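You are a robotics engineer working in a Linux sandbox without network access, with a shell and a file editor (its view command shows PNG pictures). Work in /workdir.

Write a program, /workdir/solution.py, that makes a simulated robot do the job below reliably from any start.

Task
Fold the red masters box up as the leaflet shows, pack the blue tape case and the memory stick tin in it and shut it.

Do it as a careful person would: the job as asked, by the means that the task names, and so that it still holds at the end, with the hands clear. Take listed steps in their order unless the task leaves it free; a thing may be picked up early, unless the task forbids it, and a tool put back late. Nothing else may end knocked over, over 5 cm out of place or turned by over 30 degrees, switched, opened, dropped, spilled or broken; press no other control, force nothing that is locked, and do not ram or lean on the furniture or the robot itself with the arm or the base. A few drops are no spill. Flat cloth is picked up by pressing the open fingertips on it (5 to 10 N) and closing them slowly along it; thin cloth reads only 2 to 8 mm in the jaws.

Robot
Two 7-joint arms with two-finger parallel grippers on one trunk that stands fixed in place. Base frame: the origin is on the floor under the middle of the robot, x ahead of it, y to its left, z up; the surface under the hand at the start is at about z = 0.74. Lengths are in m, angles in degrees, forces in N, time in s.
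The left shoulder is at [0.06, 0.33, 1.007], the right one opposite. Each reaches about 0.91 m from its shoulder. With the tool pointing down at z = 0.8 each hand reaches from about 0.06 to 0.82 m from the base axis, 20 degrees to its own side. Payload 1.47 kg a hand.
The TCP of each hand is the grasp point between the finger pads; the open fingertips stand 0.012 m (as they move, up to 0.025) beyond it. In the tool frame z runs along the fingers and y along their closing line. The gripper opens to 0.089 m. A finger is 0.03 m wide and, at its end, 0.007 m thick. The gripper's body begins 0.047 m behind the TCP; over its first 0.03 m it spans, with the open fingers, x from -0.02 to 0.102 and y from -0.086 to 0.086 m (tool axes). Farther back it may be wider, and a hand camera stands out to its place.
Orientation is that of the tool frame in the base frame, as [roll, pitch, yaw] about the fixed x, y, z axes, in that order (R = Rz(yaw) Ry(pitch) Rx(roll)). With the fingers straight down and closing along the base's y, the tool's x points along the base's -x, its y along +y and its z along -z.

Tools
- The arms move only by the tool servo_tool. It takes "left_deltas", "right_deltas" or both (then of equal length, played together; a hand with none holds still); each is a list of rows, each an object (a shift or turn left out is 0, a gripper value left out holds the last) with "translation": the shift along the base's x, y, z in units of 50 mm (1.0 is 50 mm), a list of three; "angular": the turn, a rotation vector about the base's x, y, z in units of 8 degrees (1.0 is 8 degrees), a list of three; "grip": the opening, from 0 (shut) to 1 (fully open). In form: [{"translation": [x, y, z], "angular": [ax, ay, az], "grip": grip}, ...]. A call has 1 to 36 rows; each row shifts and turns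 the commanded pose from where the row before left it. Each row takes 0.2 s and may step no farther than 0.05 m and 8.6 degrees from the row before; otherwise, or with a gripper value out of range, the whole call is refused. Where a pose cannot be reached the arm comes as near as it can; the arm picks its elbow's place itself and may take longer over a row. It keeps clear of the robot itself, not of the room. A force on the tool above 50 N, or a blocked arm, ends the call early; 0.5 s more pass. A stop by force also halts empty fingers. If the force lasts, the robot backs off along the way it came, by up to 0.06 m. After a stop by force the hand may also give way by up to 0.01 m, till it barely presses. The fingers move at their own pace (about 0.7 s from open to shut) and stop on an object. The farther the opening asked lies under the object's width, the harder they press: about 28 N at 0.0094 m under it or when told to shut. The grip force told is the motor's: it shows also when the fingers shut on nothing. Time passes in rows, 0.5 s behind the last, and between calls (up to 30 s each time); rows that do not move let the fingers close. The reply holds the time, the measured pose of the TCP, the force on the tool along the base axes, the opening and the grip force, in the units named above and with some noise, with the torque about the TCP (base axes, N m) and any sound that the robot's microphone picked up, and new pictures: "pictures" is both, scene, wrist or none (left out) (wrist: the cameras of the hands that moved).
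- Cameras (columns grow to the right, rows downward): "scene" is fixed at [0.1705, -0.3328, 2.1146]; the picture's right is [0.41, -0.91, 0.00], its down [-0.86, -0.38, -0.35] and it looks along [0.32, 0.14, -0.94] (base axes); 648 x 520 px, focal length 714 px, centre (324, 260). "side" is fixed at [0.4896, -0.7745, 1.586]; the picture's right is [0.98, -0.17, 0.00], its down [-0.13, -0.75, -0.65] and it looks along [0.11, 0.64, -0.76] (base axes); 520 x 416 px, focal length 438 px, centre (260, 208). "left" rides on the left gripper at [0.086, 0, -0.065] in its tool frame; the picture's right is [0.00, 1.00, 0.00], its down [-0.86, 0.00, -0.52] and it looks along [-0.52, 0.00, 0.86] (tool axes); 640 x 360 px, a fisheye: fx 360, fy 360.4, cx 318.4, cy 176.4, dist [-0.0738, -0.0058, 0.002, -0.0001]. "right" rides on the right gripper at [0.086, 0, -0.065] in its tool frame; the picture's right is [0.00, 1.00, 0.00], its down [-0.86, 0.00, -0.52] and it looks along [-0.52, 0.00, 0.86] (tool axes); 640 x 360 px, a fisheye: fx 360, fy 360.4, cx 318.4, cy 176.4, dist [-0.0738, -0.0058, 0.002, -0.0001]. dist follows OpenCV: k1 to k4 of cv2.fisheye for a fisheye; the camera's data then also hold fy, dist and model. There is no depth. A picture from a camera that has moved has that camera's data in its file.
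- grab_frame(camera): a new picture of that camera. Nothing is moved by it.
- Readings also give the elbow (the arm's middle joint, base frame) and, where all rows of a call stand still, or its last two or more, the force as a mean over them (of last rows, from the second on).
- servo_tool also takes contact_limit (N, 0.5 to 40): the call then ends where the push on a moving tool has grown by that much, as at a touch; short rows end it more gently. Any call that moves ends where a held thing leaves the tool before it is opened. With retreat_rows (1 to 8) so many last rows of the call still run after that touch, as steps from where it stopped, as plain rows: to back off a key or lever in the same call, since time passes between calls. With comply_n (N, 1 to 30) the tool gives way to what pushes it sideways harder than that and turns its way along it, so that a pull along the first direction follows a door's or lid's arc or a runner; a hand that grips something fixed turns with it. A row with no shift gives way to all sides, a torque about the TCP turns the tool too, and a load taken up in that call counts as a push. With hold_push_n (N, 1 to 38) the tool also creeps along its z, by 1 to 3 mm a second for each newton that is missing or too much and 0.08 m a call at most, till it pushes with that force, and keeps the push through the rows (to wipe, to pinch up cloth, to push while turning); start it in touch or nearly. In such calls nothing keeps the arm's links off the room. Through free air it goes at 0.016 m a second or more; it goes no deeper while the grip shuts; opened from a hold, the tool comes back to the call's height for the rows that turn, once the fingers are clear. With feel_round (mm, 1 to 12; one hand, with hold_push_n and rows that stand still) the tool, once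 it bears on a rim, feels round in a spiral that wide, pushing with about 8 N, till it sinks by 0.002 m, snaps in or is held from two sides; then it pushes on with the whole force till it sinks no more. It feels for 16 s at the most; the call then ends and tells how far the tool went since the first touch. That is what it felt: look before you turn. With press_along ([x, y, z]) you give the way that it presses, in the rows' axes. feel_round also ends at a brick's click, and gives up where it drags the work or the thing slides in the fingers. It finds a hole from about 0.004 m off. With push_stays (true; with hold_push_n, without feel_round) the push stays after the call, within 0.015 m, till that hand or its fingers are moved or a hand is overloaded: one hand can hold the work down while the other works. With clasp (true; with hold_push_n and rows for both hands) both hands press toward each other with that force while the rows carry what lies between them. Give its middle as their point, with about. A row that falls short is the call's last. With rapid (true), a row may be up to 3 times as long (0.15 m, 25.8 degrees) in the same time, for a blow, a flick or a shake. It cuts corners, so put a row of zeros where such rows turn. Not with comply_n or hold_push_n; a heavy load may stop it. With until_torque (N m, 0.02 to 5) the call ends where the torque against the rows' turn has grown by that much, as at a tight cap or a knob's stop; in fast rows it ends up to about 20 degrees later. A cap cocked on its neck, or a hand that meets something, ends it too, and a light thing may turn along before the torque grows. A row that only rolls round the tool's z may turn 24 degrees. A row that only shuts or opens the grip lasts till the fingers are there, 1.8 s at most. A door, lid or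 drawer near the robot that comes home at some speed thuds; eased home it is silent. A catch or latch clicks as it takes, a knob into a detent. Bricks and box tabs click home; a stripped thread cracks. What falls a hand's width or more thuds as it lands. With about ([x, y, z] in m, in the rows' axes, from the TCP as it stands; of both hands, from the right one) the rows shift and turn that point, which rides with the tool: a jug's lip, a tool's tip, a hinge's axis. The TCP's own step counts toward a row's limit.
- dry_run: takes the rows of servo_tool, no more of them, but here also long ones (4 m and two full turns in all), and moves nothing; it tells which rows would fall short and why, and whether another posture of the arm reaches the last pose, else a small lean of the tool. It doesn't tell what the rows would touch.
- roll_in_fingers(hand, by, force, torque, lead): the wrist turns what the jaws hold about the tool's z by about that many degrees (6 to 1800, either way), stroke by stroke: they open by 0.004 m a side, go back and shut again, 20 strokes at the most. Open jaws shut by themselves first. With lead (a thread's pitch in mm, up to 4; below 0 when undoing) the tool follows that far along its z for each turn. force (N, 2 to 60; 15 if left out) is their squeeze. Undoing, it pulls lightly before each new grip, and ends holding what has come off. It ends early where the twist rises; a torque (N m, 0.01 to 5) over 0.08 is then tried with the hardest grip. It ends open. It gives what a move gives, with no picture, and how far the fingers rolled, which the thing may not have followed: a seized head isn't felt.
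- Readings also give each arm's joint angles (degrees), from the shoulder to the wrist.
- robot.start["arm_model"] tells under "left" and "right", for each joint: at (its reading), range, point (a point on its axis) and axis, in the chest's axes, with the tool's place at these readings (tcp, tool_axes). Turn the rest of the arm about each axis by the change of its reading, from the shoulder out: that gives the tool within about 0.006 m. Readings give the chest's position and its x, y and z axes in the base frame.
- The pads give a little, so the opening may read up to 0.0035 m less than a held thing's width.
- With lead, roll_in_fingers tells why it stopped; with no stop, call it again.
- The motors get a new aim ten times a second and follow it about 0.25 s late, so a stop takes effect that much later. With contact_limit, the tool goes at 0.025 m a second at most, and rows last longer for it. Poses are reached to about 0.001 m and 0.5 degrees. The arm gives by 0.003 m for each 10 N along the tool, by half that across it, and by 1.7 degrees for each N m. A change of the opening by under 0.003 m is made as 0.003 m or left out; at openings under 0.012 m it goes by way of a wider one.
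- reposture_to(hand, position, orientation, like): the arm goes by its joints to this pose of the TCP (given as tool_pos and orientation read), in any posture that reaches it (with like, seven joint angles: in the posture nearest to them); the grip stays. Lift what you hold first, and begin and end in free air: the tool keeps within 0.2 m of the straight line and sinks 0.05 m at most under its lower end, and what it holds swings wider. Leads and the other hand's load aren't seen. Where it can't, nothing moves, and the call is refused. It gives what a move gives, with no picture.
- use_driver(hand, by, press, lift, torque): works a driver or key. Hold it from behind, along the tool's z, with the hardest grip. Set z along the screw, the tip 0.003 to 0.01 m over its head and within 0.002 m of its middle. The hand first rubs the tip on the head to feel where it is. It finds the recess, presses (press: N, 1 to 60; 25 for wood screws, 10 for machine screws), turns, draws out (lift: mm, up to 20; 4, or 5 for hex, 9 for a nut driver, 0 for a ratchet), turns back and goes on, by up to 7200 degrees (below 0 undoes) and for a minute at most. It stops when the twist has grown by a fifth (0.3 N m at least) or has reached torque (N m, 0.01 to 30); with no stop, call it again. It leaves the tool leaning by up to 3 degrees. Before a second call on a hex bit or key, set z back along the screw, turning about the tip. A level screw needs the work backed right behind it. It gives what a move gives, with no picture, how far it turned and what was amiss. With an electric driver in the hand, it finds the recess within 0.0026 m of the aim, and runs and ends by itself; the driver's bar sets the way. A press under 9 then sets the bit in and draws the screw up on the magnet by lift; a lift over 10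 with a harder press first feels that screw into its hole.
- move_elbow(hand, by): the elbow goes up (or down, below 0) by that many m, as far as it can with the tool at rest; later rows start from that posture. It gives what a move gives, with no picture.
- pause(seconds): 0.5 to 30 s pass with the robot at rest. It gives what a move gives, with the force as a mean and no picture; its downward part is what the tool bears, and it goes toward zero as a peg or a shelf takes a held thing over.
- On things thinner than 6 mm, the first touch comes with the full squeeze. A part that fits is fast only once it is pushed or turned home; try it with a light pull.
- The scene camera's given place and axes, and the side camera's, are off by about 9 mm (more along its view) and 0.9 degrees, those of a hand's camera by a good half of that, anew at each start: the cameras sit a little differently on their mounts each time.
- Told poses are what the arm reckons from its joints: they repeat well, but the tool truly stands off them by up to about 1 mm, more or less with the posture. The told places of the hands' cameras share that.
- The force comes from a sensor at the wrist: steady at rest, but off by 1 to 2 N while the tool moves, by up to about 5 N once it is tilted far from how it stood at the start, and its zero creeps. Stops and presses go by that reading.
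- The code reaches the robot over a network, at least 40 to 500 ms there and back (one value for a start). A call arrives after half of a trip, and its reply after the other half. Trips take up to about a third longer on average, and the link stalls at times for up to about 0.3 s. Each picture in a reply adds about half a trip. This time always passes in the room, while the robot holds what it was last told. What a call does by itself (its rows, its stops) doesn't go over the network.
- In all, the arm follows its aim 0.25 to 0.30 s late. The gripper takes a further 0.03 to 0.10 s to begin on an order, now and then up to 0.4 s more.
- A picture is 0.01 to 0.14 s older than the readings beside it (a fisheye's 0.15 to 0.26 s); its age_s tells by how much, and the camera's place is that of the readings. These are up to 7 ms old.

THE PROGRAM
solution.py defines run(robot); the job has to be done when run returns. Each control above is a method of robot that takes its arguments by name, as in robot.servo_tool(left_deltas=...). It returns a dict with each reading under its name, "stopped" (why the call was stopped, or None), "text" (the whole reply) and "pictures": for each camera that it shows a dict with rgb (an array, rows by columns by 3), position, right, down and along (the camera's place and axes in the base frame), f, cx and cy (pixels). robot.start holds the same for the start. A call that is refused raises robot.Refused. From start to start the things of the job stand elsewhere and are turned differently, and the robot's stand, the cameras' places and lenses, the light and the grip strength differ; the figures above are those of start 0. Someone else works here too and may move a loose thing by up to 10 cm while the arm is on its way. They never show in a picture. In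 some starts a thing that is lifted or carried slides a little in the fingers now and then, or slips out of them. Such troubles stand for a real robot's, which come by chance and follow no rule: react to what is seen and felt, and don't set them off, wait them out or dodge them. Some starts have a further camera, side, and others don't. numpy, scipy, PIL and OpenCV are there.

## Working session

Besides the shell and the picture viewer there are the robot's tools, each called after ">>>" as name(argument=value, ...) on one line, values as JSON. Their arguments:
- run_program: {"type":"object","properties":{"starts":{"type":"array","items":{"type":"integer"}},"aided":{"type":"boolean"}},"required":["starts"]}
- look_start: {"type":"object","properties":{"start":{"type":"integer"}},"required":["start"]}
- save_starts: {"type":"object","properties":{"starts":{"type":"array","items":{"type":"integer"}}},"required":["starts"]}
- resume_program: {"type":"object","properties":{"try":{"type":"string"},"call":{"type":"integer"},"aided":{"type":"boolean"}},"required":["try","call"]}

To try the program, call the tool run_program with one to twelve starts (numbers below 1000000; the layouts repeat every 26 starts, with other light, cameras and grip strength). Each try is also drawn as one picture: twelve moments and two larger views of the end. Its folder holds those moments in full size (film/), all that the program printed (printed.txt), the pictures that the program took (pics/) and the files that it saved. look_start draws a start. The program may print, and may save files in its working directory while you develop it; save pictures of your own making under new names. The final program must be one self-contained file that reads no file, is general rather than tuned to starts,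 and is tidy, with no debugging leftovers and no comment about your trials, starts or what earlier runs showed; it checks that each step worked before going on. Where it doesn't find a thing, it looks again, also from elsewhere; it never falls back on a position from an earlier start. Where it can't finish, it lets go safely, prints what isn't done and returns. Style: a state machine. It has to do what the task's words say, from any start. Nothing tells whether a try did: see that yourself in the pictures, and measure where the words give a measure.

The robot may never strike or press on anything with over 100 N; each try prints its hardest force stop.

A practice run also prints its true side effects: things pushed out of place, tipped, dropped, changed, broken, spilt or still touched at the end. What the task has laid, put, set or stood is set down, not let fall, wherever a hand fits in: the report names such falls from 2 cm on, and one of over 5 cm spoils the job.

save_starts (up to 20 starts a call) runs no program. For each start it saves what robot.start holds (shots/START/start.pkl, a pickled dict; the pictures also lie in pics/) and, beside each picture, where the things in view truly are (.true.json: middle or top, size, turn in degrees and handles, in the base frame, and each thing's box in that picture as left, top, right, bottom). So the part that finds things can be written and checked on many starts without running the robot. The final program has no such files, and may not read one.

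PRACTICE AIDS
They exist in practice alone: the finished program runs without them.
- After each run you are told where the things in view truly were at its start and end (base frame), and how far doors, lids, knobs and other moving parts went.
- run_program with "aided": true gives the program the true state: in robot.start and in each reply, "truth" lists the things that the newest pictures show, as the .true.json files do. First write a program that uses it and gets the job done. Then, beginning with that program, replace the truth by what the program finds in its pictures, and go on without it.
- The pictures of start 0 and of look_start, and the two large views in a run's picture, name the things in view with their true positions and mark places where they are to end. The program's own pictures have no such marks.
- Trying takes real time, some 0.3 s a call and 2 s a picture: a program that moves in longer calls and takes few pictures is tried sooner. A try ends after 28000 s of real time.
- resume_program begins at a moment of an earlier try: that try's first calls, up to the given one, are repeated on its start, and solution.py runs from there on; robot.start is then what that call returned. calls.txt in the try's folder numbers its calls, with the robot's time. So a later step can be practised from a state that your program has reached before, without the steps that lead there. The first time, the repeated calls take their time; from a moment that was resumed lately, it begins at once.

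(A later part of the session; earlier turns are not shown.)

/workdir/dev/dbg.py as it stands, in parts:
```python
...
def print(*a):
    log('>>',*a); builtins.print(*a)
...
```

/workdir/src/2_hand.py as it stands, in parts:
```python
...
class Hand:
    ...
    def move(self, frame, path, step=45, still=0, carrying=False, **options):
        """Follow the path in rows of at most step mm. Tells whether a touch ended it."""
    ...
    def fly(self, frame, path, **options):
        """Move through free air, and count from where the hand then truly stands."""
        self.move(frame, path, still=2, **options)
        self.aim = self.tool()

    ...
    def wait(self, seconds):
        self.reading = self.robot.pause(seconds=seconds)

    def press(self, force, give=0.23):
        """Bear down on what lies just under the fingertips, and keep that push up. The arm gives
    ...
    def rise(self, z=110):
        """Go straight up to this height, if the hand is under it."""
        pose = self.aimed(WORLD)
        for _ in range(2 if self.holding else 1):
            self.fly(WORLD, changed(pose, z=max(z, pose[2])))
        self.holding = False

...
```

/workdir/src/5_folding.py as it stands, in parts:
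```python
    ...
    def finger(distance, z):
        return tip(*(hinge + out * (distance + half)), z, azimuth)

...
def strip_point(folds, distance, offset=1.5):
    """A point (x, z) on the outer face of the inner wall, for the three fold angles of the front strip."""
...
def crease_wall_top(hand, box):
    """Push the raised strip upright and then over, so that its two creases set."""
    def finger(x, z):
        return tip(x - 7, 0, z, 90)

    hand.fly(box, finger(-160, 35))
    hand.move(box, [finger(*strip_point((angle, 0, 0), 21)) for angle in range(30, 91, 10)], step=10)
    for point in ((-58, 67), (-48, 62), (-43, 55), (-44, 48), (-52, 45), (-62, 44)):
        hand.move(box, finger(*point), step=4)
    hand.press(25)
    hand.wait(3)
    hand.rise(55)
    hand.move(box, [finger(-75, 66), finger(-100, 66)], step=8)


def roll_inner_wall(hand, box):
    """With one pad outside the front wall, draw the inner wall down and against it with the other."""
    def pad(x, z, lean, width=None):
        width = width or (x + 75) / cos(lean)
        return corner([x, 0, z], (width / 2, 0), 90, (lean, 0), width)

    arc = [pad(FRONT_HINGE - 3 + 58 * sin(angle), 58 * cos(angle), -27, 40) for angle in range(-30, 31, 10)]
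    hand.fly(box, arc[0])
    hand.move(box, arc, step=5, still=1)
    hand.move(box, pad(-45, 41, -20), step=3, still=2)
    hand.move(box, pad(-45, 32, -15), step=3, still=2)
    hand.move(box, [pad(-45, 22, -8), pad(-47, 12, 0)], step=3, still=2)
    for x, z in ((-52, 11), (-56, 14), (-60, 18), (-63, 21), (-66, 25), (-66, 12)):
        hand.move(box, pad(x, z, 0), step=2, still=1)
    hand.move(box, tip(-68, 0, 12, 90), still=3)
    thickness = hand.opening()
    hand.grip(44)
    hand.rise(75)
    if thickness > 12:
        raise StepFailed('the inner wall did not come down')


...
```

```bash
cd /workdir && ls runs/060_start25 runs/060_start25/pics | head -70; for r in 036 037 038 039 040 041; do echo == $r; cut -c1-200 runs/${r}*/log.txt 2>/dev/null | tail -25; done
```

```text
runs/060_start25:
calls.txt
film
film.png
fits.pkl
log.txt
pics
printed.txt
saved.txt
solution.py

runs/060_start25/pics:
256_right.json
256_right.png
258_right.json
258_right.png
264_left.json
264_left.png
276_scene.json
276_scene.png
279_left.json
279_left.png
281_left.json
281_left.png
283_left.json
283_left.png
287_scene.json
287_scene.png
290_left.json
290_left.png
292_left.json
292_left.png
294_left.json
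294_left.png
296_left.json
296_left.png
298_left.json
298_left.png
300_left.json
300_left.png
302_left.json
302_left.png
306_left.json
306_left.png
309_left.json
309_left.png
315_left.json
315_left.png
322_scene.json
322_scene.png
== 036
[wall up] t=217.7 HF[-2.4 -1.3 35.4] R[-100.5   -4.2   66.3] w40 F[-1.4  0.3 -0.4] LS=84 RS=84 LF=90 RF=90 LB=82 RB=82 FW=91 WT=5 IW=4 [0. 0. 1.] -90.0 0
[roll -54 68] t=220.2 HF[-2.2 -1.2 35.4] R[-83.1  -3.9  66.9] w41 F[-2.9  0.5 -0.6] LF=97 RF=97 WT=12 IW=9 [0. 0. 1.] -90.0 0
[roll -47 67] t=222.2 HF[-2.1 -1.3 35.4] R[-75.3  -4.1  66.3] w41 F[-3.3  0.4 -0.2] LF=104 RF=104 FW=92 WT=14 IW=12 [0. 0. 1.] -90.0 0
[roll -37 56] t=224.4 HF[-2.1 -1.3 35.3] R[-63.2  -3.6  58.3] w42 F[-1.1 -0.4  3.5] WT=24 IW=13 [0. 0. 1.] -90.0 0
[roll -35 48] t=226.4 HF[-2.1 -1.2 35.1] R[-61.3  -3.   51.1] w43 F[-0.7 -0.1  4.7] WT=28 [0. 0. 1.] -90.0 0
[roll -35 38] t=228.4 HF[-2.1 -1.3 35.3] R[-60.3  -2.3  42.3] w43 F[-0.3 -0.4  4.9] WT=34 [0. 0. 1.] -90.0 0
== 037
[wall up] t=217.7 HF[-2.3 -1.4 35.3] R[-79.9  -4.4  66.3] w0 F[-1.6  0.6 -0.6] LS=84 RS=84 LF=90 RF=90 LB=82 RB=82 FW=91 WT=6 IW=4 [0. 0. 1.] -90.0 0
[roll -58 67] t=220.1 HF[-2.2 -1.2 35.4] R[-66.4  -3.9  66.4] w0 F[-4.1  0.6 -0.1] LF=108 RF=109 FW=92 WT=15 IW=12 [0. 0. 1.] -90.0 0
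[roll -48 62] t=222.2 HF[-2.  -1.2 35.3] R[-56.3  -3.5  62.9] w0 F[-3.7  0.   1.2] LF=109 RF=110 WT=29 [0. 0. 1.] -90.0 0
[roll -42 54] t=224.3 HF[ 0.3 -1.6 34.8] R[-50.7  -3.4  57.5] w0 F[-6.9 -1.5  5.9] WT=43 [0. 0. 1.] -89.0 0
[roll -39 46] t=226.3 HF[-2.  -1.2 35.4] R[-45.3  -3.5  49.9] w0 F[-2.8 -0.4  3.9] WT=63 [0. 0. 1.] -89.0 0
[roll -38 40] t=228.2 HF[-1.8 -1.2 35. ] R[-44.2  -3.3  45.5] w0 F[-3.5 -1.   6.7] WT=70 [0. 0. 1.] -89.0 0
[opened] t=230.7 HF[-2.  -1.1 35.1] R[-56.1  -3.5  46.6] w32 F[1.7 0.6 4.6] LF=98 RF=99 FW=89 WT=72 IW=9 [0. 0. 1.] -89.0 0
[roll 105] t=233.7 HF[-2.  -1.1 35.1] R[-53.   -3.3  41.2] w31 F[1.9 0.2 6.9] LS=85 RS=85 LF=98 RF=98 WT=77 IW=11 [0. 0. 1.] -89.0 0
0.8
[roll 120] t=235.9 HF[-1.7 -1.  34.8] R[-53.1  -3.4  40.6] w29 F[-1.1 -5.1 17.5] LS=86 RS=86 LF=101 RF=101 FW=91 WT=79 IW=9 [0. 0. 1.] -90.0 0
2.5
[roll 135] t=238.7 HF[-1.2 -1.1 34.2] R[-55.2  -3.2  40.5] w24 F[-5.4 -7.4 27.7] LS=88 RS=88 WT=83 [0. 0. 1.] -90.0 0
4.9
[roll 150] t=241.4 HF[-1.  -1.1 34.1] R[-56.3  -3.   39.5] w23 F[-7.6 -9.7 34. ] LS=89 RS=89 RF=102 WT=87 IW=6 [1. 0. 1.] -90.0 0
7.7
   STOP stopped in row 3 (right hand): the held thing left the tool; the commanded pose is now the measured one
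[roll 165] t=243.8 HF[-0.9 -1.1 33.9] R[-56.6  -2.8  41.9] w14 F[ -7.  -10.7  37.7] LF=91 RF=91 WT=83 IW=5 [1. 0. 1.] -90.0 0
0.2
[roll 180] t=247.2 HF[-0.7 -1.1 33.8] R[-62.5  -2.7  38.5] w12 F[ -8.3 -11.2  41.5] LS=90 RS=90 WT=97 IW=4 [1. 0. 1.] -90.0 0
8.1
[pinch] t=249.4 HF[-0.8 -1.  33.8] R[-61.7  -1.6  39.7] w0 F[-7.3 -9.8 42.5] IW=2 [1. 0. 1.] -90.0 0
0.0 22.1
[open] t=257.6 HF[-1.8 -0.9 35. ] R[-64.6  -0.5  19.9] w42 F[3.3 3.9 8.5] LF=89 RF=89 FW=88 IW=46 [1. 0. 1.] -90.0 0
[up] t=259.3 HF[-2.  -0.8 34.5] R[-69.1  -5.4  67.3] w39 F[0.7 0.3 0. ] RS=89 LF=87 RF=86 FW=53 WT=57 IW=24 [1. 0. 1.] -90.0 0
== 038
[wall up] t=216.3 HF[-2.3 -1.2 35.4] R[-88.3  -4.1  67.2] w44 F[-1.3 -0.5  0.5] LS=84 RS=84 LF=89 RF=89 LB=82 RB=82 FW=87 WT=4 IW=3 [0. 0. 1.] -90.0 0
[roll -58 67] t=218.6 HF[-2.1 -1.3 35.3] R[-76.3  -4.   66. ] w43 F[-4.6 -0.9  0.4] LF=105 RF=106 FW=92 WT=12 IW=9 [0. 0. 1.] -90.0 0
[roll -48 62] t=220.8 HF[-2.3 -1.3 35.3] R[-66.9  -4.   61.5] w44 F[-5.6 -1.8  1.8] LS=81 RS=82 LF=123 RF=130 FW=94 WT=29 IW=11 [0. 0. 1.] -90.0 0
[roll -42 54] t=223.3 HF[ 3.2 -1.6 37. ] R[-62.   -3.1  58.6] w45 F[-11.5  -4.6  12.5] LS=76 RS=79 LF=125 RF=138 FW=97 WT=35 IW=9 [0. 0. 1.] -89.0 0
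[roll -38 46] t=225.2 HF[-2.1 -0.4 36.8] R[-54.2  -3.   48.7] w44 F[-3.3 -0.8  4.7] RS=77 LF=127 FW=98 WT=57 IW=12 [1. 0. 1.] -89.0 0
[roll -36 38] t=227.1 HF[-2.1 -0.4 36.5] R[-53.6  -2.6  47. ] w45 F[-9.4 -4.  16.1] RS=76 LF=130 RF=136 WT=58 IW=13 [1. 0. 1.] -89.0 0
[roll -36 32] t=229.7 HF[-1.9 -0.3 35.9] R[-53.   -2.2  45.7] w46 F[-12.8  -6.9  23.5] LS=76 LF=133 RF=135 WT=60 IW=15 [1. 0. 1.] -89.0 0
[roll -36 26] t=231.6 HF[-1.7 -0.3 35.8] R[-52.5  -1.9  44.7] w46 F[-15.1  -9.3  31.8] LF=136 RF=137 [1. 0. 1.] -89.0 0
   STOP stopped in row 6 (right hand): the held thing left the tool; the commanded pose is now the measured one
[slid] t=234.4 HF[-2.6 -0.3 36.5] R[-38.3   0.2  48.6] w43 F[-1.2 -0.6  3.4] LF=133 RF=133 WT=62 IW=12 [1. 0. 1.] -89.0 0
[roll 105] t=237.4 HF[-1.6 -0.4 35.8] R[-32.4   0.8  44.1] w45 F[-14.2  -2.9  24.1] RS=78 LF=135 RF=135 WT=53 IW=29 [1. 0. 1.] -89.0 0
[roll 120] t=239.5 HF[-1.2 -0.4 35.4] R[-32.4   1.3  43.2] w46 F[-17.1  -5.6  32.4] LS=78 LF=137 RF=137 WT=54 [1. 0. 1.] -89.0 0
[roll 135] t=241.6 HF[-1.1 -0.3 35.3] R[-32.4   1.2  42.8] w46 F[-15.   -5.9  39.3] RS=79 LF=139 RF=138 WT=56 IW=27 [1. 0. 1.] -89.0 0
[roll 150] t=243.8 HF[-1.  -0.3 35.2] R[-32.1   1.   42.5] w48 F[-11.4  -6.8  44.9] LS=79 LF=140 RF=140 WT=58 IW=25 [1. 0. 1.] -89.0 0
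[roll 165] t=246.0 HF[-1.1 -0.2 35.4] R[-32.1   0.9  42.2] w48 F[-5.1 -8.  48.3] RS=80 LF=142 RF=141 WT=61 IW=23 [1. 0. 1.] -89.0 0
[roll 180] t=248.1 HF[-1.7 -0.1 35.9] R[-32.5   0.1  42.2] w48 F[ 5.8 -5.7 44.1] LS=81 LF=143 RF=142 FW=96 WT=64 IW=20 [1. 0. 1.] -89.0 0
   STOP stopped in row 4 (right hand): the arm was blocked; the commanded pose is now the measured one
[roll 190] t=250.7 HF[-2.  -0.1 36.2] R[-33.4   0.2  44.2] w41 F[11.6 -3.9 41.6] RS=81 LF=125 RF=124 FW=94 [1. 0. 1.] -89.0 0
   STOP stopped in row 1 (right hand): the held thing left the tool; the commanded pose is now the measured one
[roll 200] t=252.4 HF[-2.4  0.  36.5] R[-30.8   0.9  46.5] w44 F[-0.4  0.1  2.7] LF=118 RF=116 WT=63 IW=21 [1. 0. 1.] -89.0 0
[held] t=256.7 HF[-2.4 -0.  36.7] R[-30.8   0.9  46.5] w44 F[-0.3  0.1  2.5]  [1. 0. 1.] -89.0 0
   STOP stopped in row 16 (left hand): the held thing left the tool; the commanded pose is now the measured one
[up] t=262.2 HF[ 4.9 -1.4 35.8] R[-18.7  -4.2  60. ] w44 F[-4.4 -1.1 -0.1] LS=83 RS=83 LF=84 RF=84 FW=57 WT=36 IW=13 [1. 1. 1.] -89.0 0
== 039
[fw 60] t=264.4 HF[-2.  -0.9 35.3] R[-91.5  -4.6  48.3] w39 F[ 0.6 -0.1  0.6] FW=59 WT=61 [0. 0. 1.] -90.0 0
[fw 70] t=266.4 HF[-1.9 -0.9 35. ] R[-81.6  -4.9  47.9] w39 F[0.8 0.  0.7] RF=87 FW=65 WT=63 [0. 0. 1.] -90.0 0
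[fw 80] t=268.4 HF[-1.9 -0.9 35.1] R[-73.5  -4.8  45.2] w38 F[0.4 0.3 0.6] LF=88 FW=71 WT=66 [0. 0. 1.] -90.0 0
[fw 88] t=270.3 HF[-1.8 -0.8 35. ] R[-66.5  -4.8  42.2] w39 F[ 0.4 -0.1  1. ] RF=88 FW=76 WT=68 IW=25 [0. 0. 1.] -90.0 0
[roll 70 24 w32] t=272.4 HF[-1.9 -0.8 35. ] R[-61.8  -4.3  36.9] w32 F[-0.   0.6  1.2] LF=89 FW=83 WT=72 IW=27 [0. 0. 1.] -90.0 0
1.0
[roll 85 24 w31] t=275.0 HF[-1.9 -0.8 35. ] R[-62.   -4.2  29.1] w32 F[0.8 0.4 2.2] WT=84 IW=30 [0. 0. 1.] -90.0 0
0.8
   STOP stopped in row 4 (right hand): the held thing left the tool; the commanded pose is now the measured one
[roll 90 35 w28] t=277.4 HF[-1.9 -0.8 34.9] R[-61.6  -4.1  25.3] w28 F[ 1.  -0.6  4.7] RF=89 FW=85 WT=89 IW=36 [0. 0. 1.] -90.0 0
1.6
   STOP stopped in row 5 (right hand): the held thing left the tool; the commanded pose is now the measured one
[roll 90 50 w24] t=280.3 HF[-1.8 -0.8 34.9] R[-61.7  -4.4  21.5] w26 F[0.8 0.1 5.2] RS=90 FW=87 WT=95 IW=42 [0. 0. 1.] -90.0 0
1.8
   STOP stopped in row 5 (right hand): the held thing left the tool; the commanded pose is now the measured one
[roll 90 65 w20] t=283.0 HF[-1.9 -0.8 35. ] R[-63.6  -4.1  18.1] w21 F[ 3.7 -0.   6.5] WT=97 IW=52 [0. 0. 1.] -90.0 0
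2.9
[roll 90 80 w15] t=285.3 HF[-1.9 -0.8 34.9] R[-65.   -4.   17.6] w19 F[ 4.2 -0.6  8.3] FW=88 IW=59 [0. 0. 1.] -90.0 0
13.4
[roll 90 90 w10] t=287.2 HF[-2.  -0.8 35. ] R[-64.6  -3.9  17.4] w19 F[6.6 0.2 8.6]  [0. 0. 1.] -90.0 0
27.2
[pinch] t=289.3 HF[-1.8 -0.8 34.8] R[-64.8  -3.8  17.4] w18 F[ 2.9 -1.3 10.3] WT=96 IW=61 [0. 0. 1.] -90.0 0
0.0185 27.8
[open] t=291.9 HF[-2.  -0.8 35. ] R[-67.5  -4.5  12.5] w40 F[2.3 1.3 2.2] IW=51 [0. 0. 1.] -90.0 0
[up] t=293.8 HF[-1.7 -0.8 34.8] R[-68.3  -5.3  69.8] w40 F[1.1 0.1 0.1] RS=89 LF=87 RF=86 FW=53 WT=57 IW=34 [0. 0. 1.] -90.0 0
== 040
[fw] t=264.7 HF[-2.  -0.9 35.2] R[-66.2  -4.1  42.5] w38 F[ 0.3 -0.1  0.6] LS=89 RS=88 LF=88 RF=88 LB=82 RB=82 FW=76 WT=68 IW=25 [0. 0. 1.] -90.0 0
[down] t=269.4 HF[-1.9 -0.8 35. ] R[-60.5  -4.   13.7] w28 F[1.5 0.1 3.4] RS=90 LF=89 RF=89 FW=88 WT=98 IW=47 [0. 0. 1.] -90.0 0
[close -52 11] t=271.4 HF[-1.9 -0.9 34.8] R[-63.1  -3.9  12.8] w22 F[ 0.9 -0.4  4.1] IW=56 [0. 0. 1.] -90.0 0
4.3 0.0224
[close -56 14] t=273.4 HF[-2.2 -0.8 35.3] R[-63.5  -4.   12.7] w22 F[ 5.9  2.9 -3.2] IW=59 [0. 0. 1.] -90.0 0
8.5 0.0215
[close -60 18] t=276.1 HF[-2.7 -0.7 35.5] R[-65.   -4.1  13.2] w19 F[ 9.7  5.4 -9.3] WT=86 IW=76 [0. 0. 1.] -90.0 0
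12.4 0.0188
   (slip 2 3 )
[close -63 21] t=279.5 HF[-2.5 -0.9 35.6] R[-68.   -5.9  18.6] w12 F[ 6.2  2.6 -5.6] FW=89 WT=72 IW=101 [-1.  0.  1.] -90.0 0
6.1 0.0125
[close -66 25] t=281.6 HF[-3.  -0.6 35.8] R[-68.2  -6.1  19.3] w12 F[ 9.6  4.2 -5.9] IW=102 [-1.  0.  1.] -90.0 0
10.7 0.0119
[down] t=284.5 HF[-2.3 -0.8 35.1] R[-68.3  -6.1  19.4] w12 F[ 0.  -5.5 13.5] WT=71 [-1.  0.  1.] -90.0 0
9.4 0.0116
[pinch] t=286.7 HF[-2.  -0.8 34.7] R[-68.9  -6.   19.2] w9 F[-6.1 -8.  17.9] FW=91 IW=110 [-1.  0.  1.] -90.0 0
0.0092 23.1
[open] t=289.9 HF[-2.6 -0.8 35.3] R[-68.1  -5.   11.6] w40 F[1.  0.2 0. ] FW=89 WT=76 IW=103 [-1.  0.  1.] -90.0 0
[up] t=291.6 HF[-2.4 -0.7 34.8] R[-68.9  -5.5  69.8] w40 F[ 0.9 -0.1 -0.4]  [-1.  0.  1.] -90.0 0
== 041
right_orientation: [-179.8, 0.0, -90.0]
right_wrist_force: [1.0, 0.1, -0.1]
right_wrist_torque: [0.0, 0.14, 0.0]
right_opening: 0.0
right_grasp_force: 19.6
right_joint angles: [43.5, 25.7, 0.5, 110.9, -0.5, 43.3, 134.3]
right_elbow: [0.1859, -0.21, 1.248]
right joints allow a turn about the tool's z of: [80.0, -340.0]
chest position: [-0.0005, -0.0, 1.0068]
chest axes: [[1.0, 0.0, 0.0007], [0.0, 1.0, 0.0001], [-0.0007, -0.0001, 1.0]]
stopped in row 3 (right hand): the force on the tool changed by as much as was asked; the commanded pose now lies on the row's line, as far along as the tool got
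[press] t=306.2 HF[-2.4 -0.7 35.1] R[-66.4  -4.8  42.3] w0 F[ 1.1 -0.3  0.3]  [0. 0. 1.] -90.0 0

right_orientation: [179.8, 0.0, -90.0]
right_wrist_force: [1.1, -0.3, 0.3]
right_wrist_torque: [0.0, 0.18, -0.01]
right_opening: 0.0
right_grasp_force: 20.3
right_joint angles: [43.3, 25.8, 0.7, 110.6, -0.2, 43.7, 134.0]
right_elbow: [0.187, -0.21, 1.248]
right joints allow a turn about the tool's z of: [80.0, -340.0]
chest position: [-0.0005, -0.0, 1.0068]
chest axes: [[1.0, 0.0, 0.0007], [0.0, 1.0, 0.0002], [-0.0007, -0.0002, 1.0]]
stopped in row 3 (right hand): the force on the tool changed by as much as was asked; the commanded pose now lies on the row's line, as far along as the tool got
[up] t=307.8 HF[-2.1 -0.7 34.7] R[-66.1  -5.2  69.5] w0 F[ 0.9  0.  -0.2]  [0. 0. 1.] -90.0 0
```

View /workdir/start0/pics/000_scene.png

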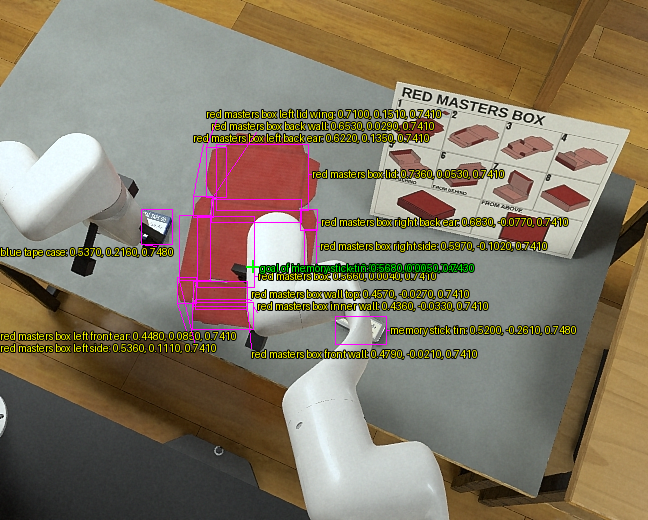

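```bash
cd /workdir && python3 - <<'E'
s=open('src/5_folding.py').read()
a=s.index("    hand.fly(box, finger(-160, 35))"); b=s.index("def roll_inner_wall")
s=s[:a]+'''    hand.fly(box, finger(-160, 35))
    hand.move(box, [finger(*strip_point((angle, 0, 0), 31)) for angle in range(25, 91, 13)], step=10)
    for point in ((-66, 78), (-54, 75), (-46, 68), (-40, 59), (-38.5, 50), (-39, 43), (-44, 39), (-54, 38)):
        hand.move(box, finger(*point), step=4)
    hand.press(25)
    hand.wait(3)
    hand.rise(55)
    hand.move(box, [finger(-75, 70), finger(-100, 70)], step=8)


'''+s[b:]
open('src/5_folding.py','w').write(s)
E
./R 056 fold_front
```

```text
056_start25 call 213 calls.txt has 230
```

>>> resume_program(try="056_start25", call=213, aided=true)

```text
start 25: the program ran to its end; ended at 1050 s after 256 calls; force stops 0; side effects: none; picture: runs/064_start25/film.png
truly, at the start (base frame, m): red masters box middle [0.56, -0.007, 0.741], turned -96.0 degrees; blue tape case middle [0.416, 0.279, 0.748], turned -84.0 degrees; red masters box inside top [0.562, -0.007, 0.743], turned -96.0 degrees; memory stick tin middle [0.495, -0.238, 0.748], turned -86.0 degrees; red masters box right front ear middle [0.458, -0.108, 0.741], turned to 0.0 degrees (shut 90.0, open 0.0); red masters box right side middle [0.549, -0.117, 0.741], turned to 0.0 degrees (shut 90.0, open 0.0); red masters box right back ear middle [0.639, -0.126, 0.741], turned to 0.0 degrees (shut 90.0, open 0.0); red masters box left front ear middle [0.479, 0.112, 0.741], turned to 0.0 degrees (shut 90.0, open 0.0); red masters box front wall middle [0.469, 0.002, 0.741], turned to -0.0 degrees (shut 90.0, open 0.0); red masters box wall top middle [0.447, 0.004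, 0.741], turned to 0.0 degrees (shut 90.0, open 0.0); red masters box inner wall middle [0.425, 0.006, 0.741], turned to 0.0 degrees (shut 90.0, open 0.0); red masters box left side middle [0.571, 0.103, 0.741], turned to 0.0 degrees (shut 90.0, open 0.0); red masters box back wall middle [0.65, -0.016, 0.741], turned to 0.0 degrees (shut 90.0, open 0.0); red masters box right lid wing middle [0.728, -0.125, 0.741], turned to 0.0 degrees (shut 90.0, open 0.0); red masters box left back ear middle [0.66, 0.094, 0.741], turned to 0.0 degrees (shut 90.0, open 0.0); box leaflet middle [0.776, -0.38, 0.873], turned -74.0 degrees
truly, at the end (base frame, m): red masters box middle [0.521, -0.021, 0.741], turned -1.0 degrees; blue tape case middle [0.485, -0.011, 0.751], turned -90.0 degrees; red masters box inside top [0.521, -0.019, 0.743], turned -1.0 degrees; memory stick tin middle [0.56, -0.015, 0.751], turned -91.0 degrees
truly, parts that move: red masters box right front ear turns from 90 (shut) to 0 (open) degrees: 0 at the start, 0 to 104.4 on the way, 89.5 at the end; red masters box right side turns from 90 (shut) to 0 (open) degrees: 0 at the start, 0 to 90.2 on the way, 88.7 at the end; red masters box right back ear turns from 90 (shut) to 0 (open) degrees: 0 at the start, 0 to 85.4 on the way, 81.7 at the end; red masters box left front ear turns from 90 (shut) to 0 (open) degrees: 0 at the start, 0 to 107.1 on the way, 89.5 at the end; red masters box front wall turns from 90 (shut) to 0 (open) degrees: -0 at the start, -0 to 92.5 on the way, 89.2 at the end; red masters box wall top turns from 90 (shut) to 0 (open) degrees: 0 at the start, 0 to 98.2 on the way, 81.9 at the end; red masters box inner wall turns from 90 (shut) to 0 (open) degrees: 0 at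 the start, 0 to 108.9 on the way, 96.9 at the end; red masters box left side turns from 90 (shut) to 0 (open) degrees: 0 at the start, 0 to 90.3 on the way, 88.7 at the end
The box is folded, packed and shut.
```

```bash
cd /workdir && ./L 200
```

```text
/workdir/runs/064_start25
[fold_front] call 213 t=527
  fit measure_box 215 err [-0.8 -0.1] -0.1 249 0.94 | LS=87 RS=86 LF=81 RF=79 LB=80 RB=82
  fit look_beside 221 err [-0.1 -0.4] -0.0 261 0.75 | 
  after raise_front 233 LS=84 RS=82 FW=44 WT=1 IW=1
     crease_wall_top 236 aim [-80.    0.   77.4] at [-80.3   0.6  76.7] w0.0 F [-1.3 -0.9 -0.1]  LS=82 RS=81 LF=88 RF=88 FW=84 WT=4 IW=3
     crease_wall_top 238 aim [-73.   0.  78.] at [-73.7   0.1  77.4] w0.0 F [-1.6 -1.1  0. ]  LF=89 RF=89 FW=89
     crease_wall_top 240 aim [-61.   0.  75.] at [-62.2   0.   74.9] w0.0 F [-2.6 -0.4  2. ]  LF=96 RF=95 FW=91 WT=12 IW=9
     crease_wall_top 242 aim [-53.   0.  68.] at [-52.9  -0.1  70.4] w0.0 F [-2.5  0.6  4.9]  LF=107 RF=104 FW=92 WT=22 IW=13
     crease_wall_top 244 aim [-47.   0.  59.] at [-45.9  -0.4  61.5] w0.0 F [-0.6  0.3  5.4]  WT=39
     crease_wall_top 246 aim [-45.5   0.   50. ] at [-43.   -0.2  53.7] w0.0 F [0.6 0.5 5.5]  LF=102 RF=101 WT=54
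     crease_wall_top 248 aim [-46.   0.  43.] at [-41.9  -0.2  48.1] w0.0 F [ 2.2 -0.7  7.6]  RF=102 FW=92 WT=63 IW=14
     crease_wall_top 250 aim [-51.   0.  39.] at [-47.4  -0.3  43.5] w0.0 F [ 1.6 -0.8  6.2]  LS=86 RS=86 LF=88 RF=89 FW=81 WT=82
     crease_wall_top 252 aim [-61.   0.  38.] at [-55.1  -0.   43.4] w0.0 F [3.4 1.  7.1]  FW=80 WT=84 IW=11
     press 254 at [-54.9  -0.3  39.1] F [ 5.  -0.2 24.2] LS=90 RS=90 WT=95 IW=13
     crease_wall_top 259 aim [-107.    0.   70.] at [-107.    -0.5   69.7] w0.0 F [ 0.  -0.3 -0.1]  LS=87 RS=86 LF=84 RF=84 FW=52 WT=56 IW=2
  after crease_wall_top 260 
     roll_inner_wall 263 aim [-63.3   0.   41.1] at [-63.   -0.   41.5] w39.6 F [-1.5  0.1  0.8]  LS=86 RS=85 LF=91 RF=92 FW=88 WT=70 IW=3
     roll_inner_wall 265 aim [-60.    0.   35.5] at [-58.5   0.2  36.1] w31.4 F [-0.2  0.2  2.9]  LS=88 RS=88 FW=86 WT=87 IW=6
     roll_inner_wall 267 aim [-60.   0.  28.] at [-58.2  -0.   30.2] w31.4 F [-0.6  0.7  4.8]  LS=90 RS=90 LF=92 RF=91 FW=88 WT=97 IW=10
     roll_inner_wall 269 aim [-61.   0.  12.] at [-58.4  -0.9  15.4] w27.1 F [ 2.2 -0.4  4.7]  LF=90 RF=90 WT=98 IW=46
     roll_inner_wall 272 aim [-63.5   0.   11. ] at [-61.8  -0.8  12.1] w23.8 F [ 3.5 -0.9  3.1]  IW=58
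     roll_inner_wall 274 aim [-65.5   0.   14. ] at [-61.2  -0.5  13.3] w20.8 F [ 8.6 -2.2 -0.3]  IW=59
     roll_inner_wall 276 aim [-67.5   0.   18. ] at [-64.   -0.5  14.9] w19.1 F [ 11.1  -2.6 -10.1]  WT=93 IW=65
     roll_inner_wall 278 aim [-69.   0.  21.] at [-66.2  -0.2  16.7] w15.8 F [ 10.9  -2.1 -11.3]  WT=80 IW=86
     roll_inner_wall 280 aim [-70.5   0.   25. ] at [-68.5   0.6  20.5] w10.9 F [  9.6  -2.1 -11.4]  FW=89 WT=70 IW=105
     roll_inner_wall 282 aim [-70.5   0.   12. ] at [-68.5  -0.3  16.3] w11.2 F [-0.4  2.2 12.9]  
     roll_inner_wall 284 aim [-68.   0.  12.] at [-69.1  -0.2  16.3] w9.2 F [-5.2  2.7 15.2]  LS=89 RS=88 WT=71 IW=109
  after roll_inner_wall 287 WT=77 IW=102
   ! 290 heard: click, click
  after press_tabs_home 292 WT=82 IW=97
  fit measure_box 298 err [-1.2 -0.1] -0.0 290 0.98 LS~88 RS~88 | 
[fetch_tape] call 298 t=668
[fold_back_wall] call 318 t=718
  fit measure_box 321 err [-1.6 -0.2] -0.1 299 0.98 | 
  after crease_back_wall 329 IW=99 BW=20
  fit measure_box 332 err [0.6 0. ] -0.3 240 0.98 BW~21 LID~-2 | IW=97
[fold_wings_and_flap] call 332 t=761
  fit fold_wings_and_flap 337 err [-4.5  0.5] -0.2 214 0.97 floor~18 BW~20 | 
  after lift_edge 353 LW=26
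  after overfold 361 LW=92
  after lift_edge 376 RW=26
  after overfold 385 RW=90
  after lift_edge 400 FL=29
  after overfold 410 FL=59
  fit measure_box 416 err [ 0.9 -0.1] -0.4 239 0.98 BW~20 LID~-1 FL~77 LW~91 RW~90 | 
[pack_tape] call 416 t=933
  fit measure_box 418 err [ 0.4 -0.3] -0.3 228 0.95 BW~20 | 
[pack_tin] call 430 t=958
  fit measure_box 432 err [ 0.7 -0. ] -0.4 224 0.97 BW~20 | 
[shut_lid] call 444 t=985
  fit measure_box 446 err [ 0.8 -0.3] -0.4 226 0.95 BW~20 | 
  after swing_lid 462 BW=89 LID=82 FL=-7
  fit measure_box 466 err [0.4 0.7] 0.2 198 0.76 BW~98 LID~88 | LB=86 BW=81 LID=52 FL=-4
>> The box is folded, packed and shut.
END LS=89 RS=89 LF=90 RF=90 LB=86 RB=82 FW=89 WT=82 IW=97 BW=81 LID=52 LW=92 RW=90 FL=-4
calls 469 t 1049.6
```

View /workdir/runs/064_start25/film.png

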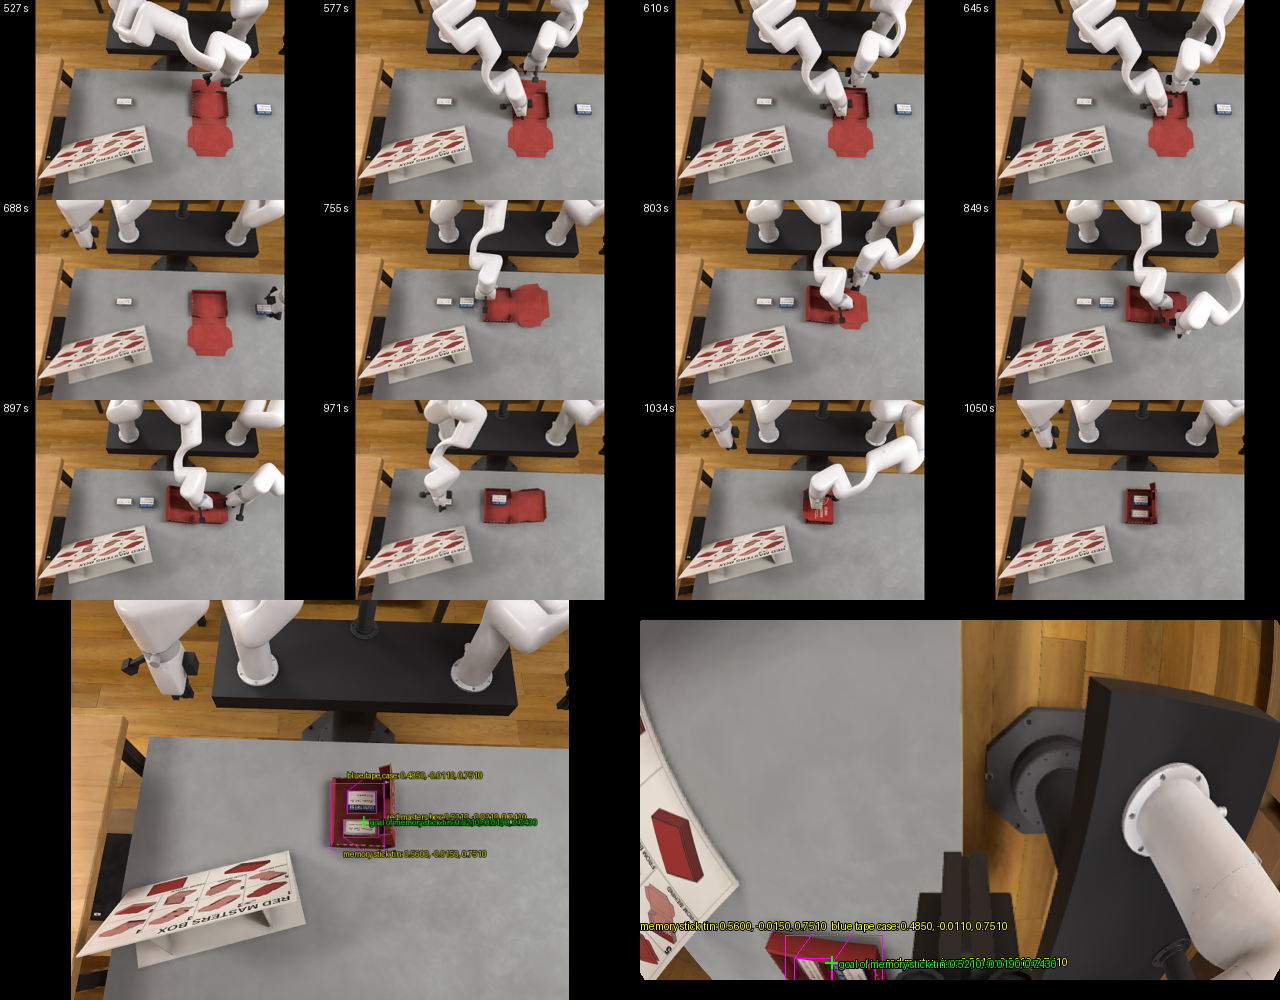

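```bash
cd /workdir
cat dev/steps6.py; cat dev/e21.py; cut -c1-220 runs/053*/log.txt | tail -50; cat runs/064*/printed.txt | tail; tail -5 runs/064*/calls.txt
```

```text
def lidframe(x):
    x.look(); t=x.T['lid']; x.yaw=90+(x.T['red masters box']['yaw']); x.B=rz(x.yaw); x.c=np.array(t['pivot'][:2]+[0.74])-x.B.apply([0.1096,0,0]); print(x.c,x.yaw)
def fold3(x,h,c,n,L,az,top,lean=7,w=40,push=15,wait=3):
    c=np.array(c,float); n=np.array(n,float); r=L-7
    def U(d,z): return at([*(c+n*d),z],[*(n*w/2),0],az,*(n*lean),w)
    T=lambda d,z:P(*(c+n*(d+7)),z,az)
    x.mv(h,[U(L+6,60),U(L+6,4)],still=2)
    F0=x.Fb(h); z=-1.5; d=L+6
    for i in range(9):
        x.mv(h,U(d,z),step=3,still=2)
        F=x.Fb(h)-F0; f=F[:2]@n; z+=np.clip((F[2]-5)*0.4,-1.5,1.5)
        if f>push-1.5: break
        d-=8 if i==0 else min(4,push-f)
    z0=x.local(h,True)[2]-U(0,0)[2]; z+=0.4*min(F[2],5)
    a0=0
    for a in (7,15,24,34,45,56):
        F=x.Fb(h)-F0; f=F[:2]@n; zt=x.local(h,True)[2]-U(0,0)[2]-z0
        if f<4: break
        z+=max(0,L*sind(a)-zt); d-=np.clip(push*cosd(a)-f+1,-2,6)+L*(cosd(a0)-cosd(a)); a0=a
        x.mv(h,U(d,z),step=3,still=2)
        if a>30: x.st(f'lift {a0}')
    arc=lambda a:T(r*cosd(a)+1.5*sind(a),1.5+r*sind(a)-1.5*cosd(a))
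    x.mv(h,[U(L+6,L*.7),U(L+10,30),T(L+6,30),T(L+6,4)],step=15); x.st('behind')
    x.mv(h,[T(L-4,4),T(L*cosd(45)-4,8),T(L*cosd(65)-3,16)],step=4,still=2); x.st('s2')
    zt=1.5+L*sind(top)-1.5*cosd(top); end=T(L*cosd(top)-6,zt)
    x.mv(h,[arc(a) for a in np.linspace(90,top-15,5)]+[end],step=6,still=4)
    for i in range(3):
        e=x.local(h,True)[2]-zt; x.st(f'top {e:.1f}')
        if e<0.6: break
        end[2]-=e; x.mv(h,end,still=3)
    if wait: x.upd(x.robot.pause(seconds=wait))
    x.mv(h,[arc(a) for a in np.linspace(top-10,70,5)]+[T(18,30),T(28,70)],step=10); x.st('done')
def close(x):
    x.look(); x.frame()
    h='right'
    W=lambda z:P(-73,0,z,-180,-20)
    x.mv(h,[W(120),W(60),W(44)],still=1)
    r=x.robot.servo_tool(right_deltas=[{'translation':[0,0,0]}]*10,hold_push_n=15,push_stays=True,press_along=[0,0,-1])
    x.upd(r); x.sync(h); print(x.local(h,True)); x.st('hold')
    l=15
    T=lambda p,l=l:at([p[0],0,p[1]],[-15,0,0],0,l,0,0)
    def C(a): return np.array([71.5+172.5*cosd(a)+1.5*sind(a),1.5+172.5*sind(a)-1.5*cosd(a)])-25*np.array([sind(l),cosd(l)])
    def F(b,a,r): t=a+b; return np.array([71.5+38.1*cosd(b)+r*cosd(t)+1.5*sind(t),1.5+38.1*sind(b)+r*sind(t)-1.5*cosd(t)])
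    x.mv('left',[T(C(23)+[40,70]),T(C(23)+[15,-5])])
    x.mv('left',[T(C(a)) for a in range(25,76,5)]+[T(F(89,a,110)) for a in range(0,21,10)],step=10,still=1); x.st('lid 20')
    for a in (30,40,50,60,65,70,75,78,81):
        x.mv('left',T(F(90,a,110)),step=6,still=1); x.st(f'lid {a}',hs=('left',))
    x.look('left','right')
    x.mv(h,[P(-76,0,47,-180,-20),P(-95,0,52,-180,-20),P(-150,0,90,-180,-20)],step=5); x.st('away')
    for a in (84,87,89,90,91,92,93):
        x.mv('left',T(F(90,a,110),np.interp(a,[81,89],[15,0])),step=4,still=2); x.st(f'lid {a}',hs=('left',))
    x.mv('left',T(F(90,90,110)+[0,5],0),step=4,still=1); x.st('up5')
    x.mv('left',T(F(90,90,110)+[0,100],0),step=10,still=1); x.st('up100')
    x.upd(x.robot.pause(seconds=10)); x.look('left','right'); x.st('end')
def run(robot):
    x=X(robot); x.holder='right'
    lidframe(x)
    x.mv('left',[P(300,-120,80,0),P(300,0,80,-90)]); lidframe(x)
    fold3(x,'left',(242.5,0),(1,0),31,-90,145)
    x.up('right',90); x.go(right=P(-100,0,120,-90)); x.st('end')
    close(x)
[ 0.53 -0.02  0.74] 90.0
[ 0.53 -0.02  0.74] 90.0
[lift 34] t=487.4 L[243.4  -1.6  22.1] w42 F[12.1  0.1  3.3] HF[-5.5 -0.  35.3] LS=90 RS=90 LB=82 RB=82 FW=89 WT=83 BW=22 LW=90 RW=96 FL=40 [ 6.  0. 28.] 0.0 22
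[lift 45] t=489.5 L[240.1  -1.5  25.6] w42 F[11.   0.6  5. ] HF[-5.5 -0.1 35.2] FL=49 [ 6.  0. 28.] 0.0 22
[lift 56] t=491.6 L[235.6  -1.5  29.4] w42 F[9.  1.3 6.3] HF[-5.4 -0.2 35. ] FL=61 [ 6.  0. 28.] 0.0 22
[behind] t=494.6 L[286.9   0.1   4. ] w0 F[-0.1 -0.   0.2] HF[-5.7  0.1 35.6] FL=30 [ 6.  0. 28.] 0.0 22
[s2] t=498.2 L[262.4  -1.   16.2] w0 F[ 4.2 -2.4 -0.5] HF[-5.5  0.  35.3] FL=80 [ 6.  0. 28.] 0.0 22
[top 0.1] t=502.3 L[230.5   0.4  20.6] w0 F[18.8  2.3  2.2] HF[-8.1  1.4 34.3] FL=134 [ 6.  0. 28.] 0.0 22
[done] t=510.0 L[277.2  -0.1  70.7] w0 F[ 0.  -0.1  0.1] HF[-5.  -0.2 35. ] FL=78 [ 6.  0. 28.] 0.0 22
[end] t=515.5 L[277.   -0.5  69.9] w0 F[-0.1 -0.1 -0.1] R[-99.9  -0.5 120. ] w0 F[-0.2 -1.9  0.1] BW=23 [-1. -0.  1.] 0.0 0
[ -72.02   -2.17   40.11 -179.79  -20.5     0.4     0.  ]
[hold] t=523.3 L[278.6  -0.3  70.1] w0 F[-0.2 -0.   0. ] R[-72.   -2.2  40.1] w0 F[-2.1  2.3 13.2]  [ 1. -1.  1.] 1.0 0
[lid 20] t=534.6 L[ 52.1  -0.1 140.8] w0 F[ 1.1 -0.2  0.4] R[-72.4  -2.7  40.1] w0 F[-2.6  1.9 14.9] LB=90 RB=90 BW=91 LID=17 [ 1. -1.  2.] 1.0 1
[lid 30] t=536.9 L[ 32.7  -0.4 131.7] w0 F[ 1.  -0.5  0.4] LID=29 [ 1. -2.  2.] 1.0 1
[lid 40] t=539.2 L[ 16.8  -0.4 121.1] w0 F[ 1.3 -0.6  0.7] LID=39 [ 1. -2.  2.] 1.0 1
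[lid 50] t=541.5 L[  3.2   0.1 108.3] w0 F[ 1.  -0.1  0.5] LID=49 [ 1. -2.  2.] 1.0 1
[lid 60] t=543.9 L[-8.2 -0.4 93.1] w0 F[ 0.2 -0.4  1.3] LID=59 [ 1. -2.  1.] 1.0 0
[lid 65] t=545.8 L[-12.9  -0.   84. ] w0 F[ 0.8 -0.3  0.9] LID=64 [ 1. -2.  2.] 1.0 0
[lid 70] t=547.7 L[-15.2  -0.1  80. ] w0 F[6.3 4.3 9.3] LID=66 [ 1. -2.  1.] 1.0 0
[lid 75] t=549.6 L[-19.   -1.1  68.4] w0 F[1.9 0.2 3.8] LID=73 FL=97 [ 1. -2.  1.] 1.0 0
[lid 78] t=551.4 L[-20.5  -0.5  61.4] w0 F[ 1.  -1.4  2.8] IW=96 LID=78 FL=100 [ 1. -2.  1.] 1.0 0
[lid 81] t=553.1 L[-21.7  -0.2  56.2] w0 F[ 2.  -0.2  3.7] LID=82 [ 1. -2.  1.] 1.0 0
[away] t=559.1 L[-22.1  -0.4  54.9] w0 F[ 0.1 -0.2  0.9] R[-151.     1.8   79.3] w0 F[-0.2 -1.6  0.2] LID=83 FL=94 [ 0. -2.  1.] 0.0 0
[lid 84] t=561.2 L[-22.8  -0.   50.8] w0 F[-0.2  0.3  1.4] BW=88 LID=87 FL=90 [-1. -2.  1.] 0.0 0
[lid 87] t=563.3 L[-23.4  -0.2  46.2] w0 F[ 0.1 -0.1  1. ] LID=90 FL=88 [-2. -2.  1.] 0.0 0
[lid 89] t=565.5 L[-23.8  -0.4  43.4] w0 F[-0.3 -0.   1. ] BW=87 LID=92 FL=87 [-3. -2.  1.] 0.0 0
[lid 90] t=567.4 L[-23.4  -0.3  41.4] w0 F[-0.6 -0.1  0.9] LID=93 [-3. -2.  1.] 0.0 0
[lid 91] t=569.3 L[-23.7  -0.3  40.1] w0 F[-0.5  0.1  1.5] FL=85 [-3. -2.  1.] 0.0 0
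[lid 92] t=571.2 L[-23.9  -0.2  38.2] w0 F[-0.4  0.3  2.5] LID=95 FL=84 [-3. -2.  1.] 0.0 0
[lid 93] t=573.1 L[-23.6  -0.4  37. ] w0 F[-0.7  0.3  3.3]  [-3. -2.  1.] 0.0 0
[up5] t=575.3 L[-22.9  -0.   46. ] w0 F[-0.1 -0.1  0.1] R[-150.7    1.9   79.2] w0 F[-0.3 -1.5  0.2]  [-3. -2.  1.] 0.0 0
[up100] t=578.8 L[-23.5  -0.2 141.8] w0 F[ 0.  -0.1 -0.1] R[-150.7    1.9   79.2] w0 F[-0.3 -1.6  0.2]  [-3. -2.  1.] 0.0 0
[end] t=590.1 L[-23.4  -0.2 141.6] w0 F[-0.1 -0.1 -0.1] R[-150.7    1.9   79.2] w0 F[-0.3 -1.6  0.2]  [-2. -2.  1.] 0.0 0
The box is folded, packed and shut.
465 1044.4 s servo_tool
466 1044.6 s grab_frame
467 1046.1 s servo_tool
468 1049.6 s servo_tool
469 1049.8 s grab_frame
```

```bash
cd /workdir && ls -t v | head -50; ls *.png 2>/dev/null; python3 - <<'E'
import json,glob
t=json.load(open(glob.glob('shots/0/pics/*scene.true.json')[0]))
for x in (t if isinstance(t,list) else t['things']):
    print(json.dumps(x)[:420])
E
```

```text
m.png
b.png
a.png
blank.npy
o2.png
o1.png
sheet18.png
sheet9.png
sheet0.png
{"name": "red masters box", "centre": [0.566, 0.004, 0.741], "size": [0.183, 0.143, 0.003], "yaw": -74.0, "tilt": 0, "foot_top_z": [0.74, 0.743], "box": [197, 216, 254, 287]}
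{"name": "blue tape case", "centre": [0.537, 0.216, 0.748], "size": [0.08, 0.057, 0.016], "yaw": -83.0, "tilt": 0, "foot_top_z": [0.74, 0.756], "box": [141, 209, 172, 244]}
{"name": "red masters box inside", "top": [0.568, 0.005, 0.743], "size": [0.156, 0.106], "yaw": -74.0}
{"name": "memory stick tin", "centre": [0.52, -0.261, 0.748], "size": [0.094, 0.044, 0.017], "yaw": -95.0, "tilt": 0, "foot_top_z": [0.74, 0.757], "box": [335, 316, 386, 344]}
{"name": "red masters box left front ear", "centre": [0.448, 0.085, 0.741], "handles": [[0.433, 0.073, 0.741]], "moves": "turns", "axis": [-0.28, 0.96, 0.0], "pivot": [0.47, 0.092, 0.741], "now": 0.0, "shut_open": [90.0, 0.0], "box": [177, 277, 196, 303]}
{"name": "red masters box right front ear", "centre": [0.509, -0.127, 0.741], "handles": [[0.491, -0.128, 0.741]], "moves": "turns", "axis": [-0.28, 0.96, 0.0], "pivot": [0.531, -0.122, 0.741], "now": 0.0, "shut_open": [90.0, 0.0]}
{"name": "red masters box left side", "centre": [0.536, 0.111, 0.741], "moves": "turns", "axis": [0.96, 0.28, 0.0], "pivot": [0.541, 0.092, 0.741], "now": 0.0, "shut_open": [90.0, 0.0], "box": [179, 215, 210, 280]}
{"name": "red masters box inner wall", "centre": [0.436, -0.033, 0.741], "handles": [[0.426, -0.036, 0.741]], "moves": "turns", "axis": [-0.28, 0.96, 0.0], "pivot": [0.454, -0.028, 0.741], "now": 0.0, "shut_open": [90.0, 0.0], "box": [192, 302, 253, 329]}
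{"name": "red masters box wall top", "centre": [0.457, -0.027, 0.741], "moves": "turns", "axis": [-0.28, 0.96, 0.0], "pivot": [0.461, -0.026, 0.741], "now": 0.0, "shut_open": [90.0, 0.0], "box": [195, 299, 247, 309]}
{"name": "red masters box front wall", "centre": [0.479, -0.021, 0.741], "moves": "turns", "axis": [-0.28, 0.96, 0.0], "pivot": [0.497, -0.016, 0.741], "now": -0.0, "shut_open": [90.0, 0.0], "box": [193, 281, 247, 306]}
{"name": "red masters box right side", "centre": [0.597, -0.102, 0.741], "moves": "turns", "axis": [-0.96, -0.28, 0.0], "pivot": [0.591, -0.084, 0.741], "now": 0.0, "shut_open": [90.0, 0.0], "box": [304, 229, 316, 266]}
{"name": "red masters box left back ear", "centre": [0.622, 0.135, 0.741], "handles": [[0.64, 0.132, 0.741]], "moves": "turns", "axis": [0.28, -0.96, 0.0], "pivot": [0.601, 0.13, 0.741], "now": 0.0, "shut_open": [90.0, 0.0], "box": [193, 196, 213, 217]}
{"name": "red masters box back wall", "centre": [0.653, 0.029, 0.741], "moves": "turns", "axis": [0.28, -0.96, 0.0], "pivot": [0.635, 0.024, 0.741], "now": 0.0, "shut_open": [90.0, 0.0], "box": [211, 199, 301, 222]}
{"name": "red masters box right back ear", "centre": [0.683, -0.077, 0.741], "handles": [[0.697, -0.069, 0.741]], "moves": "turns", "axis": [0.28, -0.96, 0.0], "pivot": [0.662, -0.084, 0.741], "now": 0.0, "shut_open": [90.0, 0.0], "box": [300, 209, 317, 230]}
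{"name": "red masters box left lid wing", "centre": [0.71, 0.151, 0.741], "handles": [[0.716, 0.161, 0.741]], "moves": "turns", "axis": [0.96, 0.28, 0.0], "pivot": [0.712, 0.137, 0.741], "now": 0.0, "shut_open": [90.0, 0.0], "box": [206, 147, 226, 197]}
{"name": "red masters box lid", "centre": [0.736, 0.053, 0.741], "moves": "turns", "axis": [0.28, -0.96, 0.0], "pivot": [0.672, 0.034, 0.741], "now": 0.0, "shut_open": [90.0, 0.0], "box": [216, 144, 308, 210]}
```

```bash
cd /workdir && python3 - <<'E'
import cv2,numpy as np
im=cv2.imread('shots/0/pics/'+[f for f in __import__('os').listdir('shots/0/pics') if f.endswith('scene.png')][0])
c=im[70:280,370:640]
cv2.imwrite('v/a.png',cv2.resize(c,None,fx=4,fy=4,interpolation=cv2.INTER_CUBIC))
E
grep -l "leaflet" dev/*.py; ls runs/00[1-5]*/pics | head -40
```

```text
runs/003_start0/pics:
000_left.json
000_left.png
000_right.json
000_right.png
000_scene.json
000_scene.png
000_side.json
000_side.png
002_right.json
002_right.png
003_right.json
003_right.png
005_right.json
005_right.png
007_right.json
007_right.png
009_right.json
009_right.png
010_right.json
010_right.png
011_right.json
011_right.png
011_scene.json
011_scene.png

runs/004_start0/pics:
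000_left.json
000_left.png
000_right.json
000_right.png
000_scene.json
000_scene.png
000_side.json
000_side.png
002_right.json
002_right.png
010_right.json
010_right.png
012_right.json
```

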